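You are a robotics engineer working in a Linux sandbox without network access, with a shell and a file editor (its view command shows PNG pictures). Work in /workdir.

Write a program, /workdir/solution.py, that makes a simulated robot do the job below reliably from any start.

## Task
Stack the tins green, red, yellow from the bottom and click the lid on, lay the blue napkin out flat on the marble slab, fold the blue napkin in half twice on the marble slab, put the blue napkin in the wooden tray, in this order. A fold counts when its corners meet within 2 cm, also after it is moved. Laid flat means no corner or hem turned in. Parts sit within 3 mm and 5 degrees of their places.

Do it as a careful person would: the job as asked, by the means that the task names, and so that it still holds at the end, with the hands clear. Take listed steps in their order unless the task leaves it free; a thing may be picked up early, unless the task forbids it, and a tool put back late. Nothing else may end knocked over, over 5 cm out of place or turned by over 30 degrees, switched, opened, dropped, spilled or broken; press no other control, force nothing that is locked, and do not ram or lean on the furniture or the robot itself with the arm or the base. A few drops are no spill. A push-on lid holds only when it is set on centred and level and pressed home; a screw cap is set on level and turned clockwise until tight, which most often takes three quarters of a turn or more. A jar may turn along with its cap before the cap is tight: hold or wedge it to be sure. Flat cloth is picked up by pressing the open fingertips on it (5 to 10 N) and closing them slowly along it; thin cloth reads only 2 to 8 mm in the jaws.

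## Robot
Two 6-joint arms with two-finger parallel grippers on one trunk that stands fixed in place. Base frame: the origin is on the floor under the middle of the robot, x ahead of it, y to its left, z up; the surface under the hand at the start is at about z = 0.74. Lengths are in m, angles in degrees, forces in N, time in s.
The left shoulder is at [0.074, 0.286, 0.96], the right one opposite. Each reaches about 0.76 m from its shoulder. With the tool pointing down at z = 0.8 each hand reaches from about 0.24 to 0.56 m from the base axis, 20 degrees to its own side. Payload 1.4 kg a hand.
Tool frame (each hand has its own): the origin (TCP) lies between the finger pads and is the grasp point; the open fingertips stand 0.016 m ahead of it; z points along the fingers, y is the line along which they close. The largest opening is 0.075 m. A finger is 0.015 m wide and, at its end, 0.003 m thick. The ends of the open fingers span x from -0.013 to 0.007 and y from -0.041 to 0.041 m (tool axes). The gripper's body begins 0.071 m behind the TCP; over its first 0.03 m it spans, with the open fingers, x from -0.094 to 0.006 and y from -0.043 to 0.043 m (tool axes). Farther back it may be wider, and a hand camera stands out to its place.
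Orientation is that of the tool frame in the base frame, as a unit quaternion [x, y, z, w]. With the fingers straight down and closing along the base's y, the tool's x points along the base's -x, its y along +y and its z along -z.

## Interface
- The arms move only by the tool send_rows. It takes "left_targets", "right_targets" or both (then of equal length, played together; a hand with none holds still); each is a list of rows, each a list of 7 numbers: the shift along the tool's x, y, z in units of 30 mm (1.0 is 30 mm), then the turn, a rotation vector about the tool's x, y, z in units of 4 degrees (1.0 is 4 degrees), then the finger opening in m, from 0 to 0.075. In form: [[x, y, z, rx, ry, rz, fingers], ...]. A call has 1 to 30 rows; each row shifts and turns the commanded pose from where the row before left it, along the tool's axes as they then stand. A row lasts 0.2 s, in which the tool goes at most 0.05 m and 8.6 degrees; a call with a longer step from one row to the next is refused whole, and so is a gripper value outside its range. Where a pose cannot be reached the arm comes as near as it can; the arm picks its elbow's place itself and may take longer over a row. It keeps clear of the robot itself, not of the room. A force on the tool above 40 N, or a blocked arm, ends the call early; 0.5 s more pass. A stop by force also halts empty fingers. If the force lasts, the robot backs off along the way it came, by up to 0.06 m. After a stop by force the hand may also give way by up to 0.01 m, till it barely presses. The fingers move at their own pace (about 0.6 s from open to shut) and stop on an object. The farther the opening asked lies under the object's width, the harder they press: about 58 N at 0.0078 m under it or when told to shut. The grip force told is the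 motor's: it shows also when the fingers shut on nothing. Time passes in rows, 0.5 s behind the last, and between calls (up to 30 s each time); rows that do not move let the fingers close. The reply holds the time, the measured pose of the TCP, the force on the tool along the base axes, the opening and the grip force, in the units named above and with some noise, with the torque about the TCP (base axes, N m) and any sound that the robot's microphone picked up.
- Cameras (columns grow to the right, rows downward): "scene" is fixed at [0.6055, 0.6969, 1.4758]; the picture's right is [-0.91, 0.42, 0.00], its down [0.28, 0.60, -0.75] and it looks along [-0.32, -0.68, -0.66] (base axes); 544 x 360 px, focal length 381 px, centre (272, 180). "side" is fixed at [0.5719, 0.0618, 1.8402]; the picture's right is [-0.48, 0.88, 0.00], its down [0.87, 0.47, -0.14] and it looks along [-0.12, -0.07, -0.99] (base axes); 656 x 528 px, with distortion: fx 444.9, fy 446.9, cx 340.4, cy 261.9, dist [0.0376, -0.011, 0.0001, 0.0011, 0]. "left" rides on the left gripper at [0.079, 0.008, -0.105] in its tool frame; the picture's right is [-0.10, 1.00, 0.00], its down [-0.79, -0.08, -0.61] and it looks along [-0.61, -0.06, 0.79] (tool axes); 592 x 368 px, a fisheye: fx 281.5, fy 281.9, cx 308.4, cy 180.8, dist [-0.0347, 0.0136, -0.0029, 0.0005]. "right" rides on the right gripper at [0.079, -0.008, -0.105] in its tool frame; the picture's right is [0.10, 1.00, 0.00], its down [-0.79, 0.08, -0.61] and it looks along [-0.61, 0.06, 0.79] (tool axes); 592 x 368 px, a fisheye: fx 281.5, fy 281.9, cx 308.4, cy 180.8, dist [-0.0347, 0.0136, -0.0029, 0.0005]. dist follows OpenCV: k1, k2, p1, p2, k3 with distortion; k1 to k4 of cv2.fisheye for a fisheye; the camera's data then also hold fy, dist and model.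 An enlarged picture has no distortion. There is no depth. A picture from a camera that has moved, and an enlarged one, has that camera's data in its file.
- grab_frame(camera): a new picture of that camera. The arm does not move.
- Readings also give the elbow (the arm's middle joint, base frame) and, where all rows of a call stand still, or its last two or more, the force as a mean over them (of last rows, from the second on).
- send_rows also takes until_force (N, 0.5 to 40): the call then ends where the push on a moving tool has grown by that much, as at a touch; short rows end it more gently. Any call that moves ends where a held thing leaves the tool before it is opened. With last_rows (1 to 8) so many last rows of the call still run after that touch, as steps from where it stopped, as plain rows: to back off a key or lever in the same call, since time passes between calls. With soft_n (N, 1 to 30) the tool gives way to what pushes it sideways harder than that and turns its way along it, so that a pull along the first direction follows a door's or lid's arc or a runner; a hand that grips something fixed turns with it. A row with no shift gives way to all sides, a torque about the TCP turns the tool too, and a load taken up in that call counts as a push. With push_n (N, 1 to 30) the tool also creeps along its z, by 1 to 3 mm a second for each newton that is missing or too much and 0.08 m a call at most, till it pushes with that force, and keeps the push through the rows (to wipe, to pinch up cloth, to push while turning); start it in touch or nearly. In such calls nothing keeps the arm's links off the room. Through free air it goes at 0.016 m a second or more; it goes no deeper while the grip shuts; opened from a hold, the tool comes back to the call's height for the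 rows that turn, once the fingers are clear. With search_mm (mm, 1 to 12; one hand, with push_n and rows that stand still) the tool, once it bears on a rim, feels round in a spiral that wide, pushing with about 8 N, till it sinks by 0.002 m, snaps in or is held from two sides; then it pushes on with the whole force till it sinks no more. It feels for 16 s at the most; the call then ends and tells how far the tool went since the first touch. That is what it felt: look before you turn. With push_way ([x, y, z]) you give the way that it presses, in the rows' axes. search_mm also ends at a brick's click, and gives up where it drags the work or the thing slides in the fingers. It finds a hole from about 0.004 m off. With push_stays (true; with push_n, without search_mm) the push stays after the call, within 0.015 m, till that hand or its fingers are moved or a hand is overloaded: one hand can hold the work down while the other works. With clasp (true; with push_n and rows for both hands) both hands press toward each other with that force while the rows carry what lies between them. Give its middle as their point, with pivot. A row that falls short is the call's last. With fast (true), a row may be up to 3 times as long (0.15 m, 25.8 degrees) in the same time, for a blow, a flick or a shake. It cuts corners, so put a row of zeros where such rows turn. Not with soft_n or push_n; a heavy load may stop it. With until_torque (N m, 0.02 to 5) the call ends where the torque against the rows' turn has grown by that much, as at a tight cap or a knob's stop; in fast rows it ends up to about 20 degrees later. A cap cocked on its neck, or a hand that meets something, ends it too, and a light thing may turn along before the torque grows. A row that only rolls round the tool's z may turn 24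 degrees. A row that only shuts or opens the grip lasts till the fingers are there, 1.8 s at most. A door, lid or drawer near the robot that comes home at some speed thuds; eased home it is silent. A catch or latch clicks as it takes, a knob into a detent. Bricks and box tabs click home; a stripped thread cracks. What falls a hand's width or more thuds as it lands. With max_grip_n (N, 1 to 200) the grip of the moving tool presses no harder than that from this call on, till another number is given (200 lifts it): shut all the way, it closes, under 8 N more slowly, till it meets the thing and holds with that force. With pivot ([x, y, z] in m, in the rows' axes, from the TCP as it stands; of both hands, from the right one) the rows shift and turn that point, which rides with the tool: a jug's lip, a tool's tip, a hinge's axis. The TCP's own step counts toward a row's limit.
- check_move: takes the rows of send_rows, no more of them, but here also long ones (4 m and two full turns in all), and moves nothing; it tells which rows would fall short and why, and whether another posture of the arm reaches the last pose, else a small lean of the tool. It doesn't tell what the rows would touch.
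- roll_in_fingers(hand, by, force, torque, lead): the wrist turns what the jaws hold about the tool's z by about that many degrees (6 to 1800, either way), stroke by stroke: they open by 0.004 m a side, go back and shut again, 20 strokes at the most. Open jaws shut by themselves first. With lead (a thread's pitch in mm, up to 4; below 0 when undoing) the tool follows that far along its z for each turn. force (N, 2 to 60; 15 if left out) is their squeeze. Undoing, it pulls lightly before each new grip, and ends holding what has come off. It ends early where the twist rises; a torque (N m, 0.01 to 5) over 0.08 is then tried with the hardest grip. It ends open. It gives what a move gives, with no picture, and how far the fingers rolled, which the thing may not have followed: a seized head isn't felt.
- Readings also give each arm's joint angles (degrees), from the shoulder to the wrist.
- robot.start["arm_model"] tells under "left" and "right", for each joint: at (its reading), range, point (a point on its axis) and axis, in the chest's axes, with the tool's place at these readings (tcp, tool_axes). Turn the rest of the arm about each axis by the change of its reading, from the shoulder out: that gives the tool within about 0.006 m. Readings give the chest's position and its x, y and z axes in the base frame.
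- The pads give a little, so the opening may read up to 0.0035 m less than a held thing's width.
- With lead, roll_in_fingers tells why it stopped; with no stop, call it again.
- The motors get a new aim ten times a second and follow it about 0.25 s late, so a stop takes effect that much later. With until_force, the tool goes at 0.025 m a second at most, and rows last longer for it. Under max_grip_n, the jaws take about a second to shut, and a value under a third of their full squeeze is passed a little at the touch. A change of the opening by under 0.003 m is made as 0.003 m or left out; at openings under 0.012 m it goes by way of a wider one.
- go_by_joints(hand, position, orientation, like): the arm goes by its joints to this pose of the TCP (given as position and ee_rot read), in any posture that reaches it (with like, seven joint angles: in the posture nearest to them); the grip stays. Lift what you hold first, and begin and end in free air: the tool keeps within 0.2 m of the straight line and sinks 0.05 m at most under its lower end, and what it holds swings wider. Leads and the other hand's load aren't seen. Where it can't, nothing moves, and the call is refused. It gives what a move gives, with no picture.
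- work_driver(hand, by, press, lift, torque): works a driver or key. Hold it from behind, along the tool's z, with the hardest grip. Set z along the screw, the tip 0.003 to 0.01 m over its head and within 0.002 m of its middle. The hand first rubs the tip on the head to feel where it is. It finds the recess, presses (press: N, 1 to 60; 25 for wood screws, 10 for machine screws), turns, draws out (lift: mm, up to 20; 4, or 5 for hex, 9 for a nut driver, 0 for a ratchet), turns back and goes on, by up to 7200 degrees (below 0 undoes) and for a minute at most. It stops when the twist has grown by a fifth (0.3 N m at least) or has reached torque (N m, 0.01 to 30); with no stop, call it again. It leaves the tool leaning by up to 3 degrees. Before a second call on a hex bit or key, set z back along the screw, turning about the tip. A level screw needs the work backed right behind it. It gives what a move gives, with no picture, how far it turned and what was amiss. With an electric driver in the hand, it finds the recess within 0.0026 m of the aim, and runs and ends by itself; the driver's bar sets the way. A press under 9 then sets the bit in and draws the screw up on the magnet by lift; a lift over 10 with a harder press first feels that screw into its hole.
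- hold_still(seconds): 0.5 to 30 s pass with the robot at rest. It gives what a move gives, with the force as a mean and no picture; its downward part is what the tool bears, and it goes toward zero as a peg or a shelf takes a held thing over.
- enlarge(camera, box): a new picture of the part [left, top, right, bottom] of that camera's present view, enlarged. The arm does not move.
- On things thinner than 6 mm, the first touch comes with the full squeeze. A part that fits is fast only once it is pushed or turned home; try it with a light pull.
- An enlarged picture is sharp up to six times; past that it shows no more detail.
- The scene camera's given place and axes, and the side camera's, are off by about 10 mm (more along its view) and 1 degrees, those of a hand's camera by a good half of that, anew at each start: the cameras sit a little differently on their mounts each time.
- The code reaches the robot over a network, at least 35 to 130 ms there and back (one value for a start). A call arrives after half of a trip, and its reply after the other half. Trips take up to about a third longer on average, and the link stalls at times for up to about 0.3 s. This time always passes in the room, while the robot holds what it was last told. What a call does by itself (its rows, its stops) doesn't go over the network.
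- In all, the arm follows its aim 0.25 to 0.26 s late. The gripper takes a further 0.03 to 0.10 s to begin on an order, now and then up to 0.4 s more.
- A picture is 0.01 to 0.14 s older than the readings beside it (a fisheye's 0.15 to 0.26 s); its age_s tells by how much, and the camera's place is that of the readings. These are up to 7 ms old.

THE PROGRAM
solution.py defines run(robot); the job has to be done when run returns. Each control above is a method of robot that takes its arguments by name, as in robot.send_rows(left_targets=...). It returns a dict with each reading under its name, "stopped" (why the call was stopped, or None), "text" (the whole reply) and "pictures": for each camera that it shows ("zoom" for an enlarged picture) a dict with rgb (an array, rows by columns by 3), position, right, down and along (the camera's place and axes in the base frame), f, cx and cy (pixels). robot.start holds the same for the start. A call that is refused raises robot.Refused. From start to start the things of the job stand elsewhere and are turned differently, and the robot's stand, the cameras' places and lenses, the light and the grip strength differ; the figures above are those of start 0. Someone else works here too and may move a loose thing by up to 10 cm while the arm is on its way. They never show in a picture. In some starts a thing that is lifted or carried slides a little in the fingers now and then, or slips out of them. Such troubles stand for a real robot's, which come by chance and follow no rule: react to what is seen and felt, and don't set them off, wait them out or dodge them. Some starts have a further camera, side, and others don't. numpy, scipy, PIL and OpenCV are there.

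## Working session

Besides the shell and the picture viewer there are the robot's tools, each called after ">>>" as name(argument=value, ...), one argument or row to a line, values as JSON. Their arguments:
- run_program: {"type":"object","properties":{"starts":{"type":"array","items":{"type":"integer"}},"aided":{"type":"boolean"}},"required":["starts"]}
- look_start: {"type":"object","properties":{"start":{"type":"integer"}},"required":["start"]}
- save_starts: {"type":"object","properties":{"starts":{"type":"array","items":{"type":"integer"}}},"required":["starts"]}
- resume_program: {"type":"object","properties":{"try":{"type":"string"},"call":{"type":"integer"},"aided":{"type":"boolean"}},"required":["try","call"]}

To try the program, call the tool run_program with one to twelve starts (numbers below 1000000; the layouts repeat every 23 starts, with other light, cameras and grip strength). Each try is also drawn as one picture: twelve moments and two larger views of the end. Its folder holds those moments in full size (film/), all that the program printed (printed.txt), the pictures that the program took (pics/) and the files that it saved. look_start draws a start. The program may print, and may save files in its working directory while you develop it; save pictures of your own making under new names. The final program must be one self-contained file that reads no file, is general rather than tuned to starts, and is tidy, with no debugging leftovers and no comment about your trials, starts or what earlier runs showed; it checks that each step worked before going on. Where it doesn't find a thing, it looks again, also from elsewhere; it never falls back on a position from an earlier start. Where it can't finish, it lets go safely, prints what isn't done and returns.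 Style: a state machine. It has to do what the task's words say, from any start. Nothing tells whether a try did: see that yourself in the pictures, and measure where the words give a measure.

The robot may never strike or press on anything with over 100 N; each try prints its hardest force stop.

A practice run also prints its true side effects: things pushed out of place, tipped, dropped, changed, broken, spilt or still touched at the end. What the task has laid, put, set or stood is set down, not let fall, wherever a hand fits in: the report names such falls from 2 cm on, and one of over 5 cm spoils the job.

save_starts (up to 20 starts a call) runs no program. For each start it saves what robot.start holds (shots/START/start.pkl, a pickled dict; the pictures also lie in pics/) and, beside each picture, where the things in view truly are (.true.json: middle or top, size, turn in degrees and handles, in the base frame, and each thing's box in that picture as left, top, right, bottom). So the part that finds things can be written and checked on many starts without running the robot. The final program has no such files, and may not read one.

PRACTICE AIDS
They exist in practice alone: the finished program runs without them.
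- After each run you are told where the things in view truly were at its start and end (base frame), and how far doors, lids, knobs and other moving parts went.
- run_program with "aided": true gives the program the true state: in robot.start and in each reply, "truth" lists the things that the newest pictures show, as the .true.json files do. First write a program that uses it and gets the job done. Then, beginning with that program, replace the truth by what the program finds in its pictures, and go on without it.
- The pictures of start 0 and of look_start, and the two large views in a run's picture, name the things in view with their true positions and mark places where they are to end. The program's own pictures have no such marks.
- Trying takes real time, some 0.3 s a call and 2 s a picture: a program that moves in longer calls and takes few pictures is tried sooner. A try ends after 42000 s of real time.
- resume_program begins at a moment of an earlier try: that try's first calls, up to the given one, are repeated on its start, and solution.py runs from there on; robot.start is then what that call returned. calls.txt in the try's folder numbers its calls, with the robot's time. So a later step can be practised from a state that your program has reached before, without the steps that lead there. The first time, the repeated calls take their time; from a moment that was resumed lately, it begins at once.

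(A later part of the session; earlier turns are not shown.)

```bash
cd /workdir && cat src/c_rig.py
```

```text
# ---------------------------------------------------------------- the arms

# Balls that wrap the hand: x, y, z from the shut fingertips, the share of the opening that adds to y, and the radius.
HAND_BALLS = np.array([[x, side * y, z, side / 2, radius]
                       for x, y, z, radius in [(-0.003, 0.001, -0.012, 0.012), (-0.014, 0.003, -0.042, 0.021),
                                               (-0.015, 0.008, -0.078, 0.025), (-0.07, 0.008, -0.078, 0.025)]
                       for side in (-1, 1)] + [[0.083, 0, -0.128, 0, 0.025], [-0.044, 0, -0.11, 0, 0.05]])
ARM_RADII = np.r_[HAND_BALLS[:, 4], 0.045, 0.045, 0.05, 0.045, 0.045, 0.055, 0.045, 0.045, 0.055]
NO_ARM = np.zeros((len(ARM_RADII), 3))
OPEN_FINGERTIPS = np.array([[0.0064, -0.039, -0.001], [0.0064, 0.039, -0.001]])
FINGER_SHAPE = np.array([[0.009, -0.002, 0.002], [0.009, 0.006, 0.002], [-0.008, -0.002, 0.002],
                         [-0.06, -0.002, -0.085], [0.004, -0.002, -0.085], [0.004, 0.03, -0.085]])
PALM_SHAPE = np.array(list(itertools.product((-0.094, 0.008), (-0.046, 0.046), (-0.08, -0.117))))


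def arms_apart(balls, others):
    squares = np.sum(balls ** 2, -1)[..., None] + np.sum(others ** 2, -1)[..., None, :] - 2 * balls @ np.swapaxes(others, -1, -2)
    return (np.sqrt(np.abs(squares)) - ARM_RADII[:, None] - ARM_RADII).min((-1, -2))


class Arm:
    """One arm: its readings, what it was last told, and how its true pose differs from the read one."""

    # Spreads of the calibrated errors: joint zeros, sag per N m, the camera's mount and the arm's.
    SPREAD = np.r_[np.radians([0.6, 0.6, 0.6, 3, 2.5, 3]), np.radians([0.01, 0.04, 0.04, 0.3, 0.3, 0.3]),
                   [0.008] * 3, np.radians([0.5] * 3), [0.004] * 3, np.radians([0.3, 1.0, 0.1])]
    SAG = np.radians([0, 0.14, 0, 0.35, 0.7, 0])
    PLAY = np.radians(0.12)

    def __init__(self, name, start):
        self.name = name
        chest = pose(np.array(start["chest axes"]).T, start["chest position"])
        self.chain = Chain(start["arm_model"][name], chest)
        self.lens = View(start["pictures"][name])
        self.mount = inverse(self.chain.tool) @ self.lens.frame
        self.errors = np.zeros(len(self.SPREAD))
        self.play = np.zeros(6)
        self.balance = np.ones(3, np.float32)
        self.read(start)
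        self.aim = self.angles
        self.jaw = self.opening

    def read(self, reply):
        axes = Rotation.from_quat(reply[self.name + "_ee_rot"]).as_matrix()
        self.angles = self.chain.solve(pose(axes, reply[self.name + "_position"] + TIP_AHEAD * axes[:, 2]))[0]
        self.opening = float(np.clip(reply[self.name + "_opening"], 0, JAW_OPEN))
        self.posture = {key: [float(value) for value in reply[f"{self.name}_{reading}"]]
                        for key, reading in (("position", "position"), ("orientation", "ee_rot"), ("like", "joint angles"))}
        self.force = np.array(reply.get(self.name + "_mean force", reply[self.name + "_wrist_force"]))

    def _bend(self, angles, errors):
        """True minus read joint angles."""
        hand = self.chain.forward(angles) @ np.array([-0.04, 0, -0.12, 1])
        return errors[:6] + (self.SAG + errors[6:12]) * self.chain.torques(angles, hand[..., :3], -10 * UP)

    def _stand(self, errors):
        """How the whole arm is displaced; the readings are about right in the home posture."""
        home = self.chain.forward(self.chain.home + self._bend(self.chain.home, errors))
        return shifted(small_pose(errors[18:]), self.chain.tool[:3, 3]) @ pose(np.eye(3), -home[:3, 3])

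    def true_pose(self, angles, errors=None, play=None):
        errors = self.errors if errors is None else errors
        bent = angles + self._bend(angles, errors) + (self.play if play is None else play)
        return self._stand(errors) @ self.chain.forward(bent)

    def camera_in_hand(self, errors=None):
        errors = self.errors if errors is None else errors
        return self.mount @ small_pose(errors[12:18])

    def solve(self, target):
        """The joint readings at which the hand truly has a pose, and the degrees of room there."""
        angles, room = self.chain.solve(inverse(self._stand(self.errors)) @ target)
        angles = angles - self._bend(angles, self.errors) - self.play
        return angles, np.minimum(self.chain.solve(self.chain.forward(angles))[1], room + 2)

    @property
    def pose(self):
        return self.true_pose(self.angles)

    @property
    def tip(self):
        return self.pose[:3, 3]

    def shifted_aims(self, shifts):
        return self.solve(shifted(self.true_pose(self.aim), shifts))[0]

    def pushing(self, targets, force):
        """The aims with which the soft joints exert a force at the fingertips in these poses."""
        angles = self.solve(targets)[0]
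        return angles + self.chain.torques(angles, targets[..., :3, 3], force) / JOINT_STIFFNESS

    def rows(self, track, openings):
        """The rows for send_rows that lead through a list of joint aims."""
        poses = self.chain.forward(track) @ pose(np.eye(3), -TIP_AHEAD * UP)
        steps = inverse(poses[:-1]) @ poses[1:]
        return np.c_[steps[:, :3, 3] / 0.03, np.degrees(rotvec_of(steps[:, :3, :3])) / 4, np.broadcast_to(openings, len(steps))]

    def outward(self, point):
        return bearing(point - self.chain.foot)

    def distance(self, point):
        return norm(level(point - self.chain.foot))

    def balls(self, angles, opening=None):
        """The middles of balls with ARM_RADII that wrap the arm, from the fingertips to the shoulder."""
        points, axes = self.chain.joints(angles)
        shoulder, elbow, knuckle, wrist = np.moveaxis(points[..., 1:5, :], -2, 0)
        motor = wrist - 0.06 * self.chain.signs[4] * axes[..., 4, :]
        limbs = np.stack([motor, wrist, *np.linspace(knuckle, elbow, 4), *np.linspace(elbow, shoulder, 4)[1:]], -2)
        hand = HAND_BALLS[:, :3] + HAND_BALLS[:, 3:4] * [0, self.opening if opening is None else opening, 0]
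        return np.concatenate([apply(self.true_pose(angles), hand), limbs], -2)


class Rig:
    """Both arms with their cameras, and what they have to keep clear of."""

    def __init__(self, robot):
        self.robot = robot
        self.arms = self.left, self.right = [Arm(name, robot.start) for name in HANDS]
        self.slab, self.tray = None, None
        self.posts = {"mast": (2 * UP, 0.04)}
        self.sounds = ""
        self.random = np.random.default_rng(0)

    def other(self, arm):
        return self.right if arm is self.left else self.left

    def nearer(self, point):
        return min(self.arms, key=lambda arm: arm.distance(point))

    @property
    def table(self):
        return TABLE_HEIGHT if self.slab is None else self.slab.centre[2] - SLAB_THICKNESS

    def on_surface(self, points):
        heights = SLAB_THICKNESS * (self.slab.beyond(level(points)) < 0)
        if self.tray is not None:
            beyond = self.tray.beyond(level(points))
            heights = np.select([beyond < -TRAY_WALL, beyond < 0], [TRAY_FLOOR, TRAY_HEIGHT], heights)
        return at_height(points, self.table + heights)

    # ------------------------------------------------------------ keeping clear

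    def clearance(self, arm, angles, opening=JAW_OPEN, ignore=(), other_balls=None):
        """The least distance of the arm from the table, the robot and the upright things in posts."""
        balls, other = arm.balls(angles, opening), self.other(arm)
        others = other.balls(other.angles) if other_balls is None else other_balls
        hand, both_radii = slice(len(HAND_BALLS)), ARM_RADII[:, None] + ARM_RADII
        past_trunk = np.where(LEFT, np.abs(balls), balls) - np.abs(arm.chain.foot) - [0.11, 0.12, -0.05]
        gaps = [(balls[..., 4:, 2] - ARM_RADII[4:]).min(-1) - self.table - TRAY_HEIGHT + 0.004,
                arms_apart(balls, others),
                (norm(balls[..., hand, None, :] - balls[..., None, -3:, :]) - both_radii[hand, -3:]).min((-1, -2)) - 0.015,
                (norm(np.maximum(past_trunk, 0)) - ARM_RADII)[..., :-3].min(-1)]
        for name, (top, radius) in self.posts.items():
            if name not in ignore:
                beside, above = norm(level(balls - top)) - radius, balls[..., 2] - top[2]
                gaps.append((np.hypot(np.maximum(beside, 0), np.maximum(above, 0)) - ARM_RADII).min(-1))
        return np.min(gaps, axis=0)

    def strain(self, arm, targets, opening, ignore=(), other_balls=None):
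        """A cost for poses: small in easy reach, infinite out of reach or too close to something."""
        angles, room = arm.solve(targets)
        clear = self.clearance(arm, angles, opening, ignore, other_balls)
        cost = np.maximum(12 - room, 0) / 12 + np.maximum(0.025 - clear, 0) / 0.025
        return np.where((room > 2) & (clear > 0.004), cost, np.inf)

    @staticmethod
    def cheapest_route(arm, options, costs, start):
        """Picks one pose from each row of options so that costs and joint travel are least; returns poses and cost."""
        totals, previous, choices = np.zeros(1), arm.solve(start)[0][None], []
        for angles, cost in zip(arm.solve(options)[0], costs):
            ways = totals + 10 * cdist(angles, previous, "sqeuclidean")
            totals, previous = ways.min(1) + cost, angles
            choices.append(ways.argmin(1))
        picks = [totals.argmin()]
        for choice in choices[:0:-1]:
            picks.insert(0, choice[picks[0]])
        return options[np.arange(len(options)), picks], totals.min()

    # ------------------------------------------------------------ moving

    def note(self, reply):
        for arm in self.arms:
            arm.read(reply)
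        self.sounds += " ".join(line for line in reply["text"].splitlines() if line.startswith("heard"))

    def wait(self, seconds=0.5):
        self.note(self.robot.hold_still(seconds=seconds))

    def send(self, tracks, jaws=None):
        """Plays one list of joint aims per arm, a row each; a step that is too long for a row is halved."""
        tracks = {arm: np.array([arm.aim, *track]) for arm, track in tracks.items()}
        rows = {arm: arm.rows(track, (jaws or {}).get(arm, arm.jaw)) for arm, track in tracks.items()}
        too_long = np.any([(norm(steps[:, :3]) > 1.63) | (norm(steps[:, 3:6]) > 2.1) for steps in rows.values()], axis=0)
        if too_long.any():
            long = np.flatnonzero(too_long)
            return self.send({arm: np.insert(track[1:], long, (track[long] + track[long + 1]) / 2, 0) for arm, track in tracks.items()},
                             {arm: np.repeat(steps[:, 6], 1 + too_long) for arm, steps in rows.items()})
        for first in range(0, len(too_long), 30):
            reply = self.robot.send_rows(**{arm.name + "_targets": rows[arm][first:first + 30].tolist() for arm in rows})
            self.note(reply)
            for arm, track in tracks.items():
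                arm.aim, arm.jaw = track[:first + 31][-1], rows[arm][:first + 30][-1, 6]
            if reply["stopped"] or "out of reach" in reply["text"]:
                for arm in tracks:
                    self.relax(arm)
            if reply["stopped"]:
                raise Setback(reply["stopped"])

    def relax(self, arm):
        """Aims an arm at where it is, so that the aim from which rows count is known again."""
        arm.aim = arm.angles
        with contextlib.suppress(self.robot.Refused):
            self.note(self.robot.go_by_joints(hand=arm.name, **arm.posture))

    def swing(self, goals, pace=0.045):
        """Moves arms straight in joint space."""
        count = 1
        while True:
            tracks = {arm: np.linspace(arm.aim, goal, count + 1) for arm, goal in goals.items()}
            steps = [gap(arm.chain.forward(track[:-1]), arm.chain.forward(track[1:])) for arm, track in tracks.items()]
            excess = max(max(way.max() / pace, angle.max() / 8) for way, angle in steps)
            if excess <= 1:
                return self.send({arm: track[1:] for arm, track in tracks.items()})
            count = int(np.ceil(count * excess))

    def follow(self, routes, pace=0.03):
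        """Moves hands together along straight lines through lists of poses; pace is in metres a row."""
        routes = {arm: np.array([arm.true_pose(arm.aim), *route]) for arm, route in routes.items()}
        needs = [np.maximum(way / pace, angle / 7) for way, angle in (gap(r[:-1], r[1:]) for r in routes.values())]
        counts = np.maximum(np.ceil(np.max(needs, axis=0)), 1).astype(int)
        tracks = {}
        for arm, route in routes.items():
            poses = np.concatenate([blend(a, b, np.arange(1, n + 1) / n) for a, b, n in zip(route, route[1:], counts)])
            angles, room = arm.solve(poses)
            if room.min() < -12:
                raise Setback(f"the {arm.name} arm cannot follow its way")
            tracks[arm] = np.clip(angles, *arm.chain.limits.T)
        self.send(tracks)

    def go(self, arm, target, pace=0.03):
        self.follow({arm: [target]}, pace)

    def travel(self, arm, target, opening=JAW_OPEN):
        """Takes an empty hand to a pose, by a detour if something is in the way."""
        self.relax(arm)
        goal, widest = arm.solve(target)[0], max(opening, arm.opening)
        arm.jaw = opening
        need = min(0.025, self.clearance(arm, np.array([arm.angles, goal]), widest).min() - 0.003)
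        if self.clearance(arm, np.linspace(arm.angles, goal, 25), widest).min() < need:
            middle = (arm.angles + goal) / 2
            vias = middle + self.random.normal(size=(200, 6)) * np.linspace(0.1, 0.6, 200)[:, None]
            vias, room = arm.chain.solve(arm.chain.forward(vias))
            vias = vias[room > 3]
            ways = np.concatenate([np.linspace(arm.angles, vias, 14), np.linspace(vias, goal, 14)])
            clear = self.clearance(arm, ways, widest).min(0)
            if clear.max() < min(need, 0.003):
                raise Setback(f"no free way for the {arm.name} arm")
            self.swing({arm: vias[np.argmax(np.minimum(clear, need) - 0.002 * norm(vias - middle))]})
        self.swing({arm: goal})

    def settle(self, targets, within=0.001, tries=8):
        """Nudges the aims until the joints' friction and sag no longer keep the hands off their poses."""
        for _ in range(tries):
            aims = {}
            for arm, target in targets.items():
                way, angle = gap(arm.pose, target)
                if way > within or angle > 1.0:
                    aims[arm] = arm.aim + np.clip(arm.solve(target)[0] - arm.angles, -0.03, 0.03)
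            if not aims:
                break
            self.swing(aims)

    def press(self, forces, rows=2, air=0.0):
        """Goes through a gap of air, then shifts the aims so that the soft joints add these forces at the fingertips."""
        tracks = {}
        for arm, force in forces.items():
            touch = arm.shifted_aims(air * unit(force))
            tracks[arm] = np.linspace(touch, touch + arm.chain.torques(arm.angles, arm.tip, force) / JOINT_STIFFNESS, rows + 1)
        self.send(tracks)

    def set_jaws(self, openings):
        self.send({arm: [arm.aim] for arm in openings}, openings)

    def rest_pose(self, arm):
        side = np.sign(arm.chain.foot[1])
        return hand_pose(at_height(arm.chain.foot + 0.27 * heading(0.7 * side), 1.03), 0.7 * side, 0.4)

    def rest(self, arm):
        if gap(arm.pose, self.rest_pose(arm))[0] > 0.03:
            self.travel(arm, self.rest_pose(arm))

    # ------------------------------------------------------------ looking

    def sight(self, arm, poses, points):
        """Which points the camera would see, past its open fingers and the other arm, from hand poses."""
        cameras = poses @ arm.camera_in_hand()
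        local = apply(inverse(cameras), points)
        across, down = np.moveaxis(local[..., :2] / np.maximum(local[..., 2:], 1e-3), -1, 0)
        past_fingers = (down < -0.16 + 0.7 * np.clip(np.abs(across) - 0.35, 0, 0.6)) | ((np.abs(across) < 0.18) & (down < 0.2))
        other = self.other(arm)
        eyes = cameras[..., None, :3, 3]
        balls = other.balls(other.angles) - eyes
        rays = unit(points - eyes)
        along = np.maximum(rays @ np.swapaxes(balls, -1, -2), 0)
        past_arm = (norm(balls)[..., None, :] ** 2 - along ** 2 > ARM_RADII ** 2)[..., 2:].all(-1)
        return past_fingers & past_arm & (np.abs(across) < 1.0) & (down > -1.05)

    def lookouts(self, arm, middle, heights, count=6000):
        """Reachable, clear hand poses around a point, and their joint angles."""
        random = self.random.uniform
        swing = arm.outward(middle) + random(-0.7, 0.7, count)
        tips = at_height(arm.chain.foot + random(0.15, 0.62, (count, 1)) * heading(swing), self.table + random(*heights, count))
        poses = hand_pose(tips, swing + random(-1.8, 1.8, count), random(0, 0.9, count), swing + random(-1.2, 1.2, count))
        poses = poses[(arm.chain.solve(poses)[1] > 7) & (tips[:, 0] > 0.24) & (np.abs(swing) < 1.2)]
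        angles = arm.solve(poses)[0]
        clear = self.clearance(arm, angles) > 0.03
        return poses[clear], angles[clear]

    def go_look(self, arm, points, steepness=1.0, away_from=None):
        """Takes an open hand to where its camera sees the points at about that sine of slope, and returns the view."""
        poses, angles = self.lookouts(arm, points.mean(0), (0.14, 0.45))
        eyes = (poses @ arm.camera_in_hand())[:, :3, 3]
        score = (4 * self.sight(arm, poses, points).mean(1) - 2 * np.abs(unit(eyes[:, None] - points)[..., 2] - steepness).mean(1)
                 - 0.05 * np.abs(angles - arm.angles).max(1))
        if away_from is not None:
            score += 3 * np.minimum(norm(eyes - away_from), 0.2)
        best = np.argsort(-score)[:30]
        direct = self.clearance(arm, np.linspace(arm.angles, angles[best], 12)[2:]).min(0) > 0.025
        for choice in best[np.argsort(-score[best] - 0.3 * direct)][::10]:
            with contextlib.suppress(Setback):
                self.travel(arm, poses[choice])
                return self.look(arm, points)
        raise Setback(f"the {arm.name} arm cannot get to where it would see")

    def snapshot(self, arm, points):
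        """An enlarged picture from a hand's camera that takes in the points, with the robot masked out."""
        self.wait()
        lens = arm.lens
        lens.frame = arm.pose @ arm.camera_in_hand()
        pixels = np.clip(lens.project(points), [60, 0], lens.size - [60, 0])
        low = np.minimum(pixels.min(0), lens.size - 100)
        box = np.r_[low, np.maximum(pixels.max(0), low + [100, 40])]
        view = View(self.robot.enlarge(camera=arm.name, box=[int(v) for v in box])["pictures"]["zoom"], arm.balance)
        view.frame = lens.frame
        view.cover(apply(arm.pose, PALM_SHAPE))
        for side in (-1, 1):
            view.cover(apply(arm.pose, (FINGER_SHAPE + [0, arm.opening / 2, 0]) * [1, side, 1]))
        other = self.other(arm)
        for middle, radius in zip(other.balls(other.angles), ARM_RADII):
            view.cover(middle + ring(0, radius) @ turn_onto(UP, middle - view.eye).T)
        return view

    def register(self, arm, view, spread, doubts):
        """Corrects a view's pose, and the arm's play with it, by the slab's edges; returns those edges."""
        def camera(play):
            return arm.true_pose(arm.angles, play=play) @ arm.camera_in_hand()

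        for doubt in doubts:
            edges = slab_edges(view, self.slab, doubt)
            arm.play = least_squares(lambda play: np.r_[edge_misfit(camera(play), edges, self.slab), play / spread],
                                     np.zeros(6), loss="soft_l1", x_scale=0.01).x
            view.frame = camera(arm.play)
        return edges

    def look(self, arm, points):
        arm.play = np.zeros(6)
        view = self.snapshot(arm, points)
        self.register(arm, view, Arm.PLAY, [0.02])
        return view

    # ------------------------------------------------------------ calibrating

    def locate_slab(self):
        """Finds the slab roughly, from the hands' present places or else from others."""
        for swing in (None, 0.0, -0.6, 0.6):
            if swing is not None:
                self.swing({arm: arm.solve(hand_pose(at_height(arm.chain.foot + 0.27 * heading(swing), 1.0), swing, 0.25))[0]
                            for arm in self.arms})
            cameras = HANDS + ("scene",)
            views = [View(self.robot.grab_frame(camera=name)["pictures"][name]) for name in cameras]
            score, slab = max((find_slab(view) for view in views), key=lambda found: found[0])
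            if score > 0.45:
                self.slab = slab
                return
        raise Setback("the marble slab is not in sight")

    def measure_fingertips(self, arm):
        """Holds the open fingers in front of the slab and returns the rays to their tips."""
        poses, angles = self.lookouts(arm, self.slab.centre, (0.12, 0.2))
        eyes = (poses @ arm.camera_in_hand())[:, None, :3, 3]
        rays = unit(apply(poses, OPEN_FINGERTIPS) - eyes)
        behind = eyes + rays * (self.slab.centre[2] - eyes[..., 2:]) / np.minimum(rays[..., 2:], -0.01)
        order = np.argsort(self.slab.beyond(behind).max(1) + 0.02 * np.abs(angles - arm.angles).max(1))
        for choice in order[:40:10]:
            self.travel(arm, poses[choice])
            tips = apply(arm.pose, OPEN_FINGERTIPS)
            view = self.snapshot(arm, apply(arm.pose, ring(0, 0.058)))
            rays = find_fingertips(view, view.project(tips))
            if rays is not None:
                return rays
        raise Setback(f"the {arm.name} fingertips cannot be made out")

    def sight_slab(self, arm, count=10):
        """Views the slab from postures that differ much; returns joint angles, view and edge rays for each."""
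        outline = self.slab.outline(8)
        poses, angles = self.lookouts(arm, self.slab.centre, (0.12, 0.35))
        seen = self.sight(arm, poses, outline).mean(1)
        good = seen >= min(0.6, np.percentile(seen, 90))
        poses, angles, chosen = poses[good], angles[good], [seen[good].argmax()]
        weights = np.array([2, 2, 1.5, 2, 2, 0.7])
        while len(chosen) < count:
            chosen.append(norm((angles[:, None] - angles[chosen]) * weights).min(1).argmax())
        sightings = []
        while chosen:
            nearest = min(chosen, key=lambda i: np.abs(angles[i] - arm.angles).max())
            chosen.remove(nearest)
            self.travel(arm, poses[nearest])
            view = self.snapshot(arm, Square(self.slab.centre, self.slab.yaw, SLAB_SIDE + 0.08).outline(4))
            edges = self.register(arm, view, 0.06, [0.13, 0.05, 0.012])
            arm.play = np.zeros(6)
            if len(set(edges[:, 0])) >= 3:
                sightings.append((arm.angles, view, edges))
        if len(sightings) < 6:
            raise Setback(f"the {arm.name} camera saw too little of the slab")
        return list(zip(*sightings))

    def calibrate(self):
        """Fits both arms' errors and the slab's place to views of the slab and of the fingertips."""
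        angles, views, edges, tips = {}, {}, {}, {}
        for arm in self.arms:
            self.rest(self.other(arm))
            angles[arm], views[arm], edges[arm] = self.sight_slab(arm)
            tips[arm] = self.measure_fingertips(arm)
        spread = np.r_[0.05, 0.05, 0.003, 0.1, Arm.SPREAD, Arm.SPREAD]

        def unpack(values):
            values = values * spread
            slab = Square(self.slab.centre + values[:3], self.slab.yaw + values[3], SLAB_SIDE)
            return slab, dict(zip(self.arms, values[4:].reshape(2, -1)))

        def cameras(arm, errors):
            return arm.true_pose(np.array(angles[arm]), errors[arm]) @ arm.camera_in_hand(errors[arm])

        def misfit(values):
            slab, errors = unpack(values)
            parts = [values]
            for arm in self.arms:
                rays = unit(apply(inverse(arm.camera_in_hand(errors[arm])), OPEN_FINGERTIPS))
                parts.append((rays - tips[arm]).ravel() / 0.002)
                parts += [edge_misfit(camera, seen, slab) / 2 for camera, seen in zip(cameras(arm, errors), edges[arm])]
            return np.concatenate(parts)

        values = np.zeros(len(spread))
        for doubt in (0.015, 0.006, 0.004):
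            values = least_squares(misfit, values, loss="soft_l1", max_nfev=25, ftol=1e-4).x
            slab, errors = unpack(values)
            for arm in self.arms:
                for view, camera in zip(views[arm], cameras(arm, errors)):
                    view.frame = camera
                edges[arm] = [slab_edges(view, slab, doubt) for view in views[arm]]
        if np.median(np.abs(misfit(values))) > 0.7 or min(sum(map(len, edges[arm])) for arm in self.arms) < 500:
            raise Setback("the views of the slab do not agree")
        self.slab = slab
        for arm in self.arms:
            arm.errors = errors[arm]
            arm.balance = arm.balance * white_balance(views[arm], slab)
```

```bash
cd /workdir && cat src/b3_napkin.py && cat exp/common.py exp/loop.py exp/v225.py
```

```text
# ---------------------------------------------------------------- seeing the napkin and the tray

def looks_like_tray(rgb):
    red, green, blue = np.moveaxis(rgb, -1, 0)
    return (green - blue < 0.49 * (red - blue)) & (red > 1.25 * blue) & (green > 0.42 * red) & (red > 40)


def find_tray(view, around):
    """The tray's place near a point, on that level, and how well a reddish square fits there."""
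    plan = Plan(around, 0.3, 0.002)
    rgb = view.sample(plan.points)
    napkin = morph(blueness(rgb) > 0.16, cv2.MORPH_CLOSE, 8)
    votes = np.where(looks_like_tray(rgb) | napkin, 1.0 - 0.3 * napkin, -1.0 * (looks_like_wood(rgb) | looks_like_marble(rgb)))
    return best_square(plan, votes * view.shows(plan.points), TRAY_SIDE)


def blueness(rgb):
    return np.log((rgb[..., 2] + 12) / (rgb[..., 0] + 12))


def tints(views, points, unseen=0.0):
    """The blueness at points, each from the first view that shows it."""
    found = np.select([view.shows(points) for view in views], [blueness(view.sample(points)) for view in views], unseen)
    return np.clip(found, -0.18, 0.3).astype(np.float32)


def nearest_stripe(views, point, across):
    """The shift from a point to the middle of the nearest of the stripes that lie side by side along a direction."""
    steps, between_colours = np.arange(-62, 63) / 2000, 0.09
    strip = point + steps[:, None, None] * across + np.linspace(-0.012, 0.012, 25)[:, None] * np.cross(UP, across)
    paleness = between_colours - tints(views, strip, between_colours).mean(1)
    shifts = steps[np.abs(steps) <= CHECK_PITCH / 2]
    stripes = np.maximum(STRIPE_WIDTH - np.abs(wrap(steps - shifts[:, None], CHECK_PITCH)), 0)
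    return shifts[np.argmax(stripes @ (paleness * np.hanning(len(steps))))] * across


def find_top_corner(views, corner, legs, pale_hems):
    """The top layer's corner near a corner of the outline, found by the check that begins there; None if it is turned in."""
    steps = np.arange(-7, 68) / 1000
    points = corner + 0.002 * UP + np.dstack(np.meshgrid(steps, steps)) @ legs
    stripes = [(np.arange(0.5, 40) / 1000 + STRIPE_WIDTH * (not pale)) % CHECK_PITCH < STRIPE_WIDTH for pale in pale_hems]
    check = np.outer(2 - stripes[1], 2 - stripes[0]).astype(np.float32)
    fits = cv2.matchTemplate(*(cv2.GaussianBlur(image, (0, 0), 1.5) for image in (tints(views, points), check)), cv2.TM_CCOEFF_NORMED)
    best = np.unravel_index(np.argmax(fits - 5 * norm(points - corner)[:len(fits), :len(fits)]), fits.shape)
    return points[best] if fits[best] > 0.84 else None


def morph(mask, operation, radius):
    kernel = cv2.getStructuringElement(cv2.MORPH_ELLIPSE, (2 * radius + 1, 2 * radius + 1))
    return cv2.morphologyEx(mask.astype(np.uint8), operation, kernel) > 0


def weave_of(blue, mask):
    """The local direction of the check, as complex numbers with four times its bearing."""
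    down, across = np.gradient(cv2.GaussianBlur(blue.astype(np.float32), (0, 0), 2))
    weights = np.hypot(down, across) * morph(mask, cv2.MORPH_ERODE, 4)
    angles = 4 * np.arctan2(down, across)
    real, imaginary, total = (cv2.GaussianBlur(weights * part, (0, 0), 14) for part in (np.cos(angles), np.sin(angles), 1))
    return (real + 1j * imaginary) / (total + 1e-4)


def fit_line(points, start, end, doubt=0.02):
    """Shifts the ends of a stretch sideways, by about doubt at most, onto the line that most of the points follow."""
    along = unit(level(end - start))
    across = np.cross(UP, along)
    shares = (points - start) @ along / norm(level(end - start))
    shifts = consensus(np.c_[1 - shares, shares], (points - start) @ across, np.ones(len(points)), np.full(2, doubt), 0.003)
    return np.array([start, end]) + shifts[:, None] * across


def legs_of(corners):
    """For each corner of a four-sided figure, the directions of its sides: lengthwise, then across."""
    return unit(corners[[[1, 3], [0, 2], [3, 1], [2, 0]]] - corners[:, None])


class Cloth:
    """The napkin's silhouette on a plan with millimetre cells, pieced together from views."""

    def __init__(self, plan, views):
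        self.plan, self.views = plan, views
        shown, blue, stripes = np.zeros((3, *plan.points.shape[:2]), bool)
        for view in views:
            rgb, fresh = view.sample(plan.points), view.shows(plan.points) & ~shown
            tint = cv2.GaussianBlur(blueness(rgb), (0, 0), 1)
            blue |= morph(fresh & (tint > 0.16) & (rgb[..., 2] > rgb[..., 0] + 14), cv2.MORPH_OPEN, 1)
            stripes |= fresh & (tint > -0.115) & (rgb[..., 0] < view.glare)
            shown |= fresh
        stripes = morph(stripes & morph(blue, cv2.MORPH_DILATE, 9), cv2.MORPH_OPEN, 2)
        labels, _ = ndimage.label(ndimage.binary_fill_holes(morph(blue | stripes, cv2.MORPH_CLOSE, 9)))
        self.mask = mask = (labels > 0) & (labels == np.bincount(labels.ravel(), blue.ravel()).argmax())
        self.share = mask.sum() * (plan.cell / NAPKIN_SIDE) ** 2
        if self.share < 0.03:
            raise Setback("the napkin is not in sight")
        self.centre = plan.points[mask].mean(0)
        self.hidden = plan.points[morph(mask, cv2.MORPH_DILATE, 12) & ~shown][::40]
        columns, rows = cv2.findContours(mask.astype(np.uint8), cv2.RETR_EXTERNAL, cv2.CHAIN_APPROX_NONE)[0][0][::3, 0].T
        weave = weave_of(blue, mask)
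        self.evenness = abs(weave[mask].mean())
        border, weave = plan.points[rows, columns], weave[rows, columns]
        inward = unit(np.cross(np.roll(border, -6, 0) - np.roll(border, 6, 0), UP))
        behind, ahead = (unit(level(np.roll(border, steps, 0) - border)) for steps in (12, -12))
        hemness, *leg_fits = (np.real(weave * np.exp(-4j * bearing(way))) for way in (inward, behind, ahead))
        cornerness = np.maximum(np.min(leg_fits, axis=0), 0) * np.cross(behind, ahead)[:, 2]
        in_view = morph(shown, cv2.MORPH_ERODE, 6)[rows, columns]
        if in_view.sum() < 20:
            raise Setback("the napkin's edge is not in sight")
        self.outline, self.inward, self.hemness, self.cornerness = (part[in_view] for part in (border, inward, hemness, cornerness))

    def near_hem(self):
        """The right and left end of the longest straight hem that faces the robot."""
        facing = (self.inward[:, 0] > 0.6) & (self.hemness > 0.2)
        if facing.sum() >= 20:
            points = self.outline[facing]
            start, end = fit_line(points, *(np.median(points, 0) + [[0, -0.15, 0], [0, 0.15, 0]]), 0.08)
            along = unit(end - start)
            places, offsets = np.array([along, np.cross(along, UP)]) @ (self.outline - start).T
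            hem = places[facing & (np.abs(offsets) < 0.012) & (np.abs(self.inward @ along) < 0.4)]
            if len(hem) >= 20:
                places = places[(np.abs(offsets) < 0.015) & (places > hem.min() - 0.025) & (places < hem.max() + 0.025)]
                return start + np.array([[places.min()], [places.max()]]) * along
        return np.array([self.centre, self.centre])

    def box(self):
        """The corners of the smallest rectangle round the outline: near right, far right, far left, near left."""
        box = self.plan.place(cv2.boxPoints(cv2.minAreaRect(self.plan.cells(self.outline).astype(np.float32))))
        return at_height(box[np.argsort(bearing(box - box.mean(0)))], self.centre[2])

    def corners(self):
        """The corners of the best four-sided figure, in the same order."""
        lines = []
        for start, end in zip(self.box, np.roll(self.box, -1, 0)):
            inward = np.cross(UP, unit(end - start))
            points = self.outline[(self.inward @ inward > 0.8) & ((self.outline - start) @ inward < 0.05)]
            lines.append(np.cross(*at_height(fit_line(points, start, end), 1.0)))
        crossings = np.cross(np.roll(lines, 1, 0), lines)
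        crossings = at_height(crossings / crossings[:, 2:], self.centre[2])
        return np.array([self.sharpen(*corner) for corner in zip(crossings, legs_of(crossings))])

    def sharpen(self, corner, legs):
        """Moves a corner to where the stretches of the outline next to it would meet."""
        for _ in range(2):
            places = ((self.outline - corner) @ np.linalg.pinv(legs)).T
            beside = (np.abs(places) < 0.015) & (np.abs(places[::-1] - 0.025) < 0.011)
            corner = corner + (np.array([np.median(np.r_[off[near], 0]) for off, near in zip(places, beside)]) + 0.0007) @ legs
        return corner

    def tip(self, index):
        """The point of the outline that sticks out most at a corner."""
        return self.outline[np.argmin(self.outline @ legs_of(self.corners)[index].sum(0))]

    def hem_tint(self, inward):
        return np.median(tints(self.views, self.outline[self.inward @ inward > 0.9] + STRIPE_WIDTH / 2 * inward))

    def pale_hems(self):
        """For each corner and each of its legs, whether the check begins with a stripe that way."""
        return np.array([[self.hem_tint(leg) < self.hem_tint(-leg) for leg in legs] for legs in legs_of(self.corners)])

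    def mismatch(self, corner, legs, pale_hems):
        """How far the top layer's corner lies from a corner of the outline."""
        found = find_top_corner(self.views, corner, legs, pale_hems)
        return np.inf if found is None else norm(level(found - corner))

    def gaps(self, points):
        """How far points lie from the outline."""
        return cdist(points[:, :2], self.outline[:, :2]).min(1)

    def has_sharp_corners(self):
        """Whether no tip is turned in; the one where the pale hems cross looks like marble, and so may seem blunt."""
        palest = np.argmin([sum(map(self.hem_tint, legs)) for legs in legs_of(self.corners)])
        return np.delete(self.gaps(self.corners), palest).max() < 0.0058
mm=lambda x:(np.clip(x,-9.999,9.999)*1e3).round().astype(int).tolist()
def runno(): return int(os.getcwd().split('/runs/')[1][:3])
def truec(rig):
    sl=rig.slab; return sl.centre+(np.array(tru('blue napkin')['own_corners'])-SPY.truth['marble slab']['top'])@yawed(sl.yaw).T
def spread4(tag=''):
    if 'blue napkin' not in SPY.truth: return
    c=np.array(tru('blue napkin')['own_corners']); d=cdist(c,c)[np.triu_indices(4,1)]; log('SPREAD',tag,mm(d[d<0.15]),mm(c-[0,0,0.75]),'top',mm(tru('blue napkin')['top_z']-0.75))
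MOMENTS={}
def moment(run,ck,call=None):
    for l in open(f'/workdir/runs/{run}/calls.txt'):
        if l.split()[0]==str(call or ck): MOMENTS[float(l.split()[1])]=(run,ck,call or ck)
def moment2(run,ck,run2,call):
    for l in open(f'/workdir/runs/{run2}/calls.txt'):
        if l.split()[0]==str(call): MOMENTS[float(l.split()[1])]=(run,ck,call)
def auto(f):
    global run
    def run(robot):
        k=min(MOMENTS,key=lambda k:abs(k-robot.start['time'])); job=quick(robot,*MOMENTS[k]); log('FROM',MOMENTS[k]); job.__dict__.setdefault('leeway',1.0)
        try: f(job,job.rig,job.napkin)
        except Exception: log(traceback.format_exc())
        log('END')
STOP=(); ONCE=True; MAXV=3
def main(job):
    while job.state!='done' and job.visits[job.state]<MAXV and job.state not in STOP:
        s=job.state; job.visits[s]+=1; job.step()
        if s in('fold_once','fold_twice','line_up','put_away'):
            fixed('scene',job.napkin.cloth.centre,0.14 if s=='fold_once' else 0.1,s); spread4(s)
            if ONCE and (s=='put_away' and job.state!='find_napkin' or not job.folds and job.state!='find_napkin'): break
def onward(job,rig,n): job.state='find_napkin'; main(job)
def relc(rig,tag,ref=2):
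    c=truec(rig); d=cdist(c,c).max(); log('REL',tag,mm(c-at_height(c[ref],rig.slab.centre[2])),'max3',mm(d),'max2',mm(cdist(c[:,:2],c[:,:2]).max()),'ref',mm(c[ref,:2]),'top',mm(tru('blue napkin')['top_z']-0.75))
_rel=ClothHands.release
def _rel2(h,arms): arms=list(arms); log('  release at',[round(a.opening*1e3,1) for a in arms]); _rel(h,arms)
ClothHands.release=_rel2
def rec(tag,rig,**k):
    if 'blue napkin' in SPY.truth: pickle.dump(dict(tag=tag,n=SPY.n,true=truec(rig),top=tru('blue napkin')['top_z'],tips={a.name:a.pose for a in rig.arms},jaws={a.name:a.opening for a in rig.arms},**k),open('rec.pkl','ab'))
def _around(name):
    f=getattr(Napkin,name)
    def g(n):
        rec('before '+name,n.rig,est=n.cloth.corners); r=f(n); rec('after '+name,n.rig,est=n.cloth.corners,box=n.cloth.box,r=r); log('  RESULT',name,r and np.round(r*1e3)); return r
    setattr(Napkin,name,g)
for _n in('fold_once','fold_twice','line_up','put_away'): _around(_n)
_wrap(Napkin,'worst_flaw',lambda n,r:log('  flaw',mm(r[0]-n.cloth.centre)[:2],r[1].round(1)[:2],mm(r[2])))
JAM=0.0075; PP=dict(slant=0.85,a=0.021,b=0.021,d=0.03,bite=0.0115,x=0.46,z=0.01,w=0.028)
_wrap(Rig,'set_jaws',lambda rig,r,o:max(o.values())==0 and JOB[0].napkin.hands.holders and log('  shut',[round(a.opening*1e3,1) for a in o]))
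_wrap(ClothHands,'pinch',lambda h,*a:rec('pinched',h.rig)); _wrap(ClothHands,'gather',lambda h,*a:rec('pinched',h.rig))
_ns=nearest_stripe
def nearest_stripe(views,point,across):
    r=_ns(views,point,across); log('  stripe','left' if point[1]>JOB[0].napkin.cloth.centre[1] else 'right',round(r@across*1e3,1)); return r
def stat(n,tag):
    if 'blue napkin' not in SPY.truth: return
    rig=n.rig; c=truec(rig); c=c[cdist(n.cloth.corners,c).argmin(1)]; e=n.cloth.corners; LASTN['order']=cdist(e,truec(rig)).argmin(1)
    log('NOTE',tag,'sides',mm(norm(level(np.roll(c,-1,0)-c))),mm(norm(np.roll(e,-1,0)-e)),'diag',mm(norm(level(c[2:]-c[:2]))),mm(norm(e[2:]-e[:2])),'z',mm(c[:,2]-rig.slab.centre[2]),'top',mm(tru('blue napkin')['top_z']-0.75),'open',tru('blue napkin')['lies_open'],'share',round(n.cloth.share,3),'at',mm(e.mean(0)-rig.slab.centre)[:2],round(np.degrees(n.skew_to(rig.slab))))
_f1=Napkin.fold_once
def _fold1(n):
    stat(n,'flat'); r=_f1(n)
    if 'blue napkin' in SPY.truth: c=truec(n.rig)[LASTN['order']]; e=n.cloth.corners; log('NOTE result left',mm(c[2]-c[3]),'right',mm(c[1]-c[0]),'top',mm(tru('blue napkin')['top_z']-0.75),'est',mm(r),'sides',mm(norm(np.roll(e,-1,0)-e)))
    return r
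Napkin.fold_once=_fold1
_wrap(Napkin,'smooth',lambda n,r:stat(n,'smoothed'))
_wrap(Napkin,'take_middle_line',lambda n,r,*_:[close_up(n.rig,a,0.05) for a in n.rig.arms])
def _sc(h,r,arm,corner,*a):
    if 'blue napkin' in SPY.truth: log('NOTE in hand',mm(h.rig.slab.beyond(corner)),mm(sorted(apply(inverse(arm.pose),truec(h.rig)),key=norm)[:2]),arm.opening,mm(arm.tip-corner))
    close_up(h.rig,arm)
_wrap(ClothHands,'scoop',_sc)
def _lo(n,r,goal):
    if 'blue napkin' in SPY.truth: log('NOTE lower',mm(r[0]-goal),mm(sorted(truec(n.rig)-r[0],key=norm)[:2]),np.degrees(bearing(r[1])).round())
    if 'blue napkin' in SPY.truth: LASTN['o4']=np.argsort(truec(n.rig)[:,2])
_wrap(Napkin,'see_lower_corner',_lo)
def _so(n,r):
    if 'blue napkin' in SPY.truth: slab=n.rig.slab; near,far=n.folded[:2]; c=np.array(sorted(truec(n.rig),key=lambda p:norm(p-near))[:2]); log('NOTE overhang est',mm(slab.beyond(near)),round(bearing(far-near),2),'true',mm(slab.beyond(c)),'z',mm(c[:,2]-slab.centre[2]))
_wrap(Napkin,'slide_out',_so)
_wrap(Napkin,'see_lower_corner',lambda n,r,g:LASTN.update(low=r[0]))
def _state(rig,tag):
    r=LASTN['low']
    if 'blue napkin' in SPY.truth:
        c=truec(rig); o=LASTN['o4']; log('NOTE',tag,'tip',mm(rig.right.tip-r),'low',mm(c[o[:2]]-r),'top',mm(c[o[2:]]-r),'z',rig.right.pose[:3,2].round(1))
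def _rv(n,r,corner,legs):
    LASTN['low']=r
    if 'blue napkin' in SPY.truth: log('NOTE review',mm(r-corner),mm(sorted(truec(n.rig)-r,key=norm)[:2]))
_wrap(Napkin,'review_lower_corner',_rv)
def _to(h,r,origins,slants,onward,pace,stations):
    rig=h.rig
    if stations[-1][1]<0.02: [close_up(rig,a,0.12) for a in rig.arms]; _state(rig,'laid'); rec('laid',rig,low=LASTN['low'])
_wrap(ClothHands,'turn_over',_to)
_wrap(Napkin,'fold_twice',lambda n,r:(_state(n.rig,'final'),log('NOTE packet',mm(n.folded-LASTN['low']))))
FIRST_FOLD=(0.014,0.014); SECOND_FOLD=(0.03,0.03); LIMIT=1e9; SOFT,HARD=2800,4300
def main(job):
    el=lambda:time.time()-SPY.t0; errors=0
    while job.state!='done' and el()<HARD+500*(job.folds>0) and errors<5 and job.visits['find_parts']<10:
        s=job.state; job.visits[s]+=1
        try:
            job.step()
            if s in('fold_once','fold_twice','line_up','put_away') and job.state!='find_napkin':
                fixed('scene',job.napkin.cloth.centre,0.14 if s in('fold_once','slide_out') else 0.1,s); spread4(s)
            if job.state=='finish' and el()<SOFT:
                log('AGAIN'); job.folds=0; job.state=job.next_for_napkin()
        except Exception: log(traceback.format_exc()); errors+=1; job.state='find_napkin'
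def pairs(n):
    c=truec(n.rig)[LASTN['order']]; return 'left',mm(c[2]-c[3]),'right',mm(c[1]-c[0]),'low',mm(c[3]-n.rig.left.tip),mm(c[0]-n.rig.right.tip),'span',mm(n.rig.left.tip-n.rig.right.tip)
_wrap(Napkin,'landing_mismatch',lambda n,r,arm:(LASTN.__setitem__(arm.name,r),arm is n.rig.right and log('NOTE landed',LASTN.get('var'),'est',mm(LASTN['left']),mm(r),*pairs(n))))
_land=Napkin.land
def land(n,top,way,sides):
    rig,h=n.rig,n.hands
    for v in ['A',*np.random.permutation(list('BCD'))][:4 if SPY.n%2 else 0]:
        LASTN['var']=v; s={a:x*(0.150/0.146 if v=='B' else 1) for a,x in sides.items()}; w=way; t=top
        if v=='C': t=top-0.1*AHEAD; w=np.linspace(t,way[-1],6)[1:]
        if v in 'BC': h.carry({a:[t+x+0.001*UP] for a,x in s.items()})
        rig.wait(1.0); close_up(rig,rig.left,0.2); log('NOTE hang',v,*pairs(n))
        h.carry({a:w+x for a,x in s.items()},0.0,0.0,0.048 if v=='D' else 0.03)
        list(map(n.landing_mismatch,sides))
        h.carry({a:[at_height(way[-2],top[2]),top]+x for a,x in sides.items()})
    LASTN['var']='real'; _land(n,top,way,sides)
Napkin.land=land
_turn=ClothHands.turn_over
def turn_over(h,origins,slants,onward,pace,stations):
    if stations[-1][1]>0.02: return _turn(h,origins,slants,onward,pace,stations)
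    rig=h.rig; b=0.009*(SPY.n%2); log('NOTE bias',b); st=np.array(stations)+[b,0,0]
    _turn(h,origins,slants,onward,pace,[*st[:2],[-0.025+b,0.036,120]])
    for a in rig.arms: rig.look(a,disc(LASTN['low']+(0.15*LEFT if a is rig.left else 0),0.12))
    _state(rig,'stop'); rec('stop',rig,low=LASTN['low'])
    _turn(h,origins,slants,onward,pace,st[2:])
ClothHands.turn_over=turn_over
_put=Napkin.put_away
def put_away(n):
    v=SPY.n%2; log('NOTE put variant',v); relc(n.rig,'before'); p=ClothHands.pinch; t=ClothHands.touch
    def pinch(h,bites):
        for b in bites.values():
            if v: b.dip=np.radians(6)
        p(h,bites); close_up(h.rig,list(bites)[0],0.2); relc(h.rig,'pinched')
    ClothHands.pinch=pinch
    if v: ClothHands.touch=lambda h,bites,force:t(h,bites,force+5)
    try: return _put(n)
    finally: ClothHands.pinch=p; ClothHands.touch=t; relc(n.rig,'after')
Napkin.put_away=put_away
```

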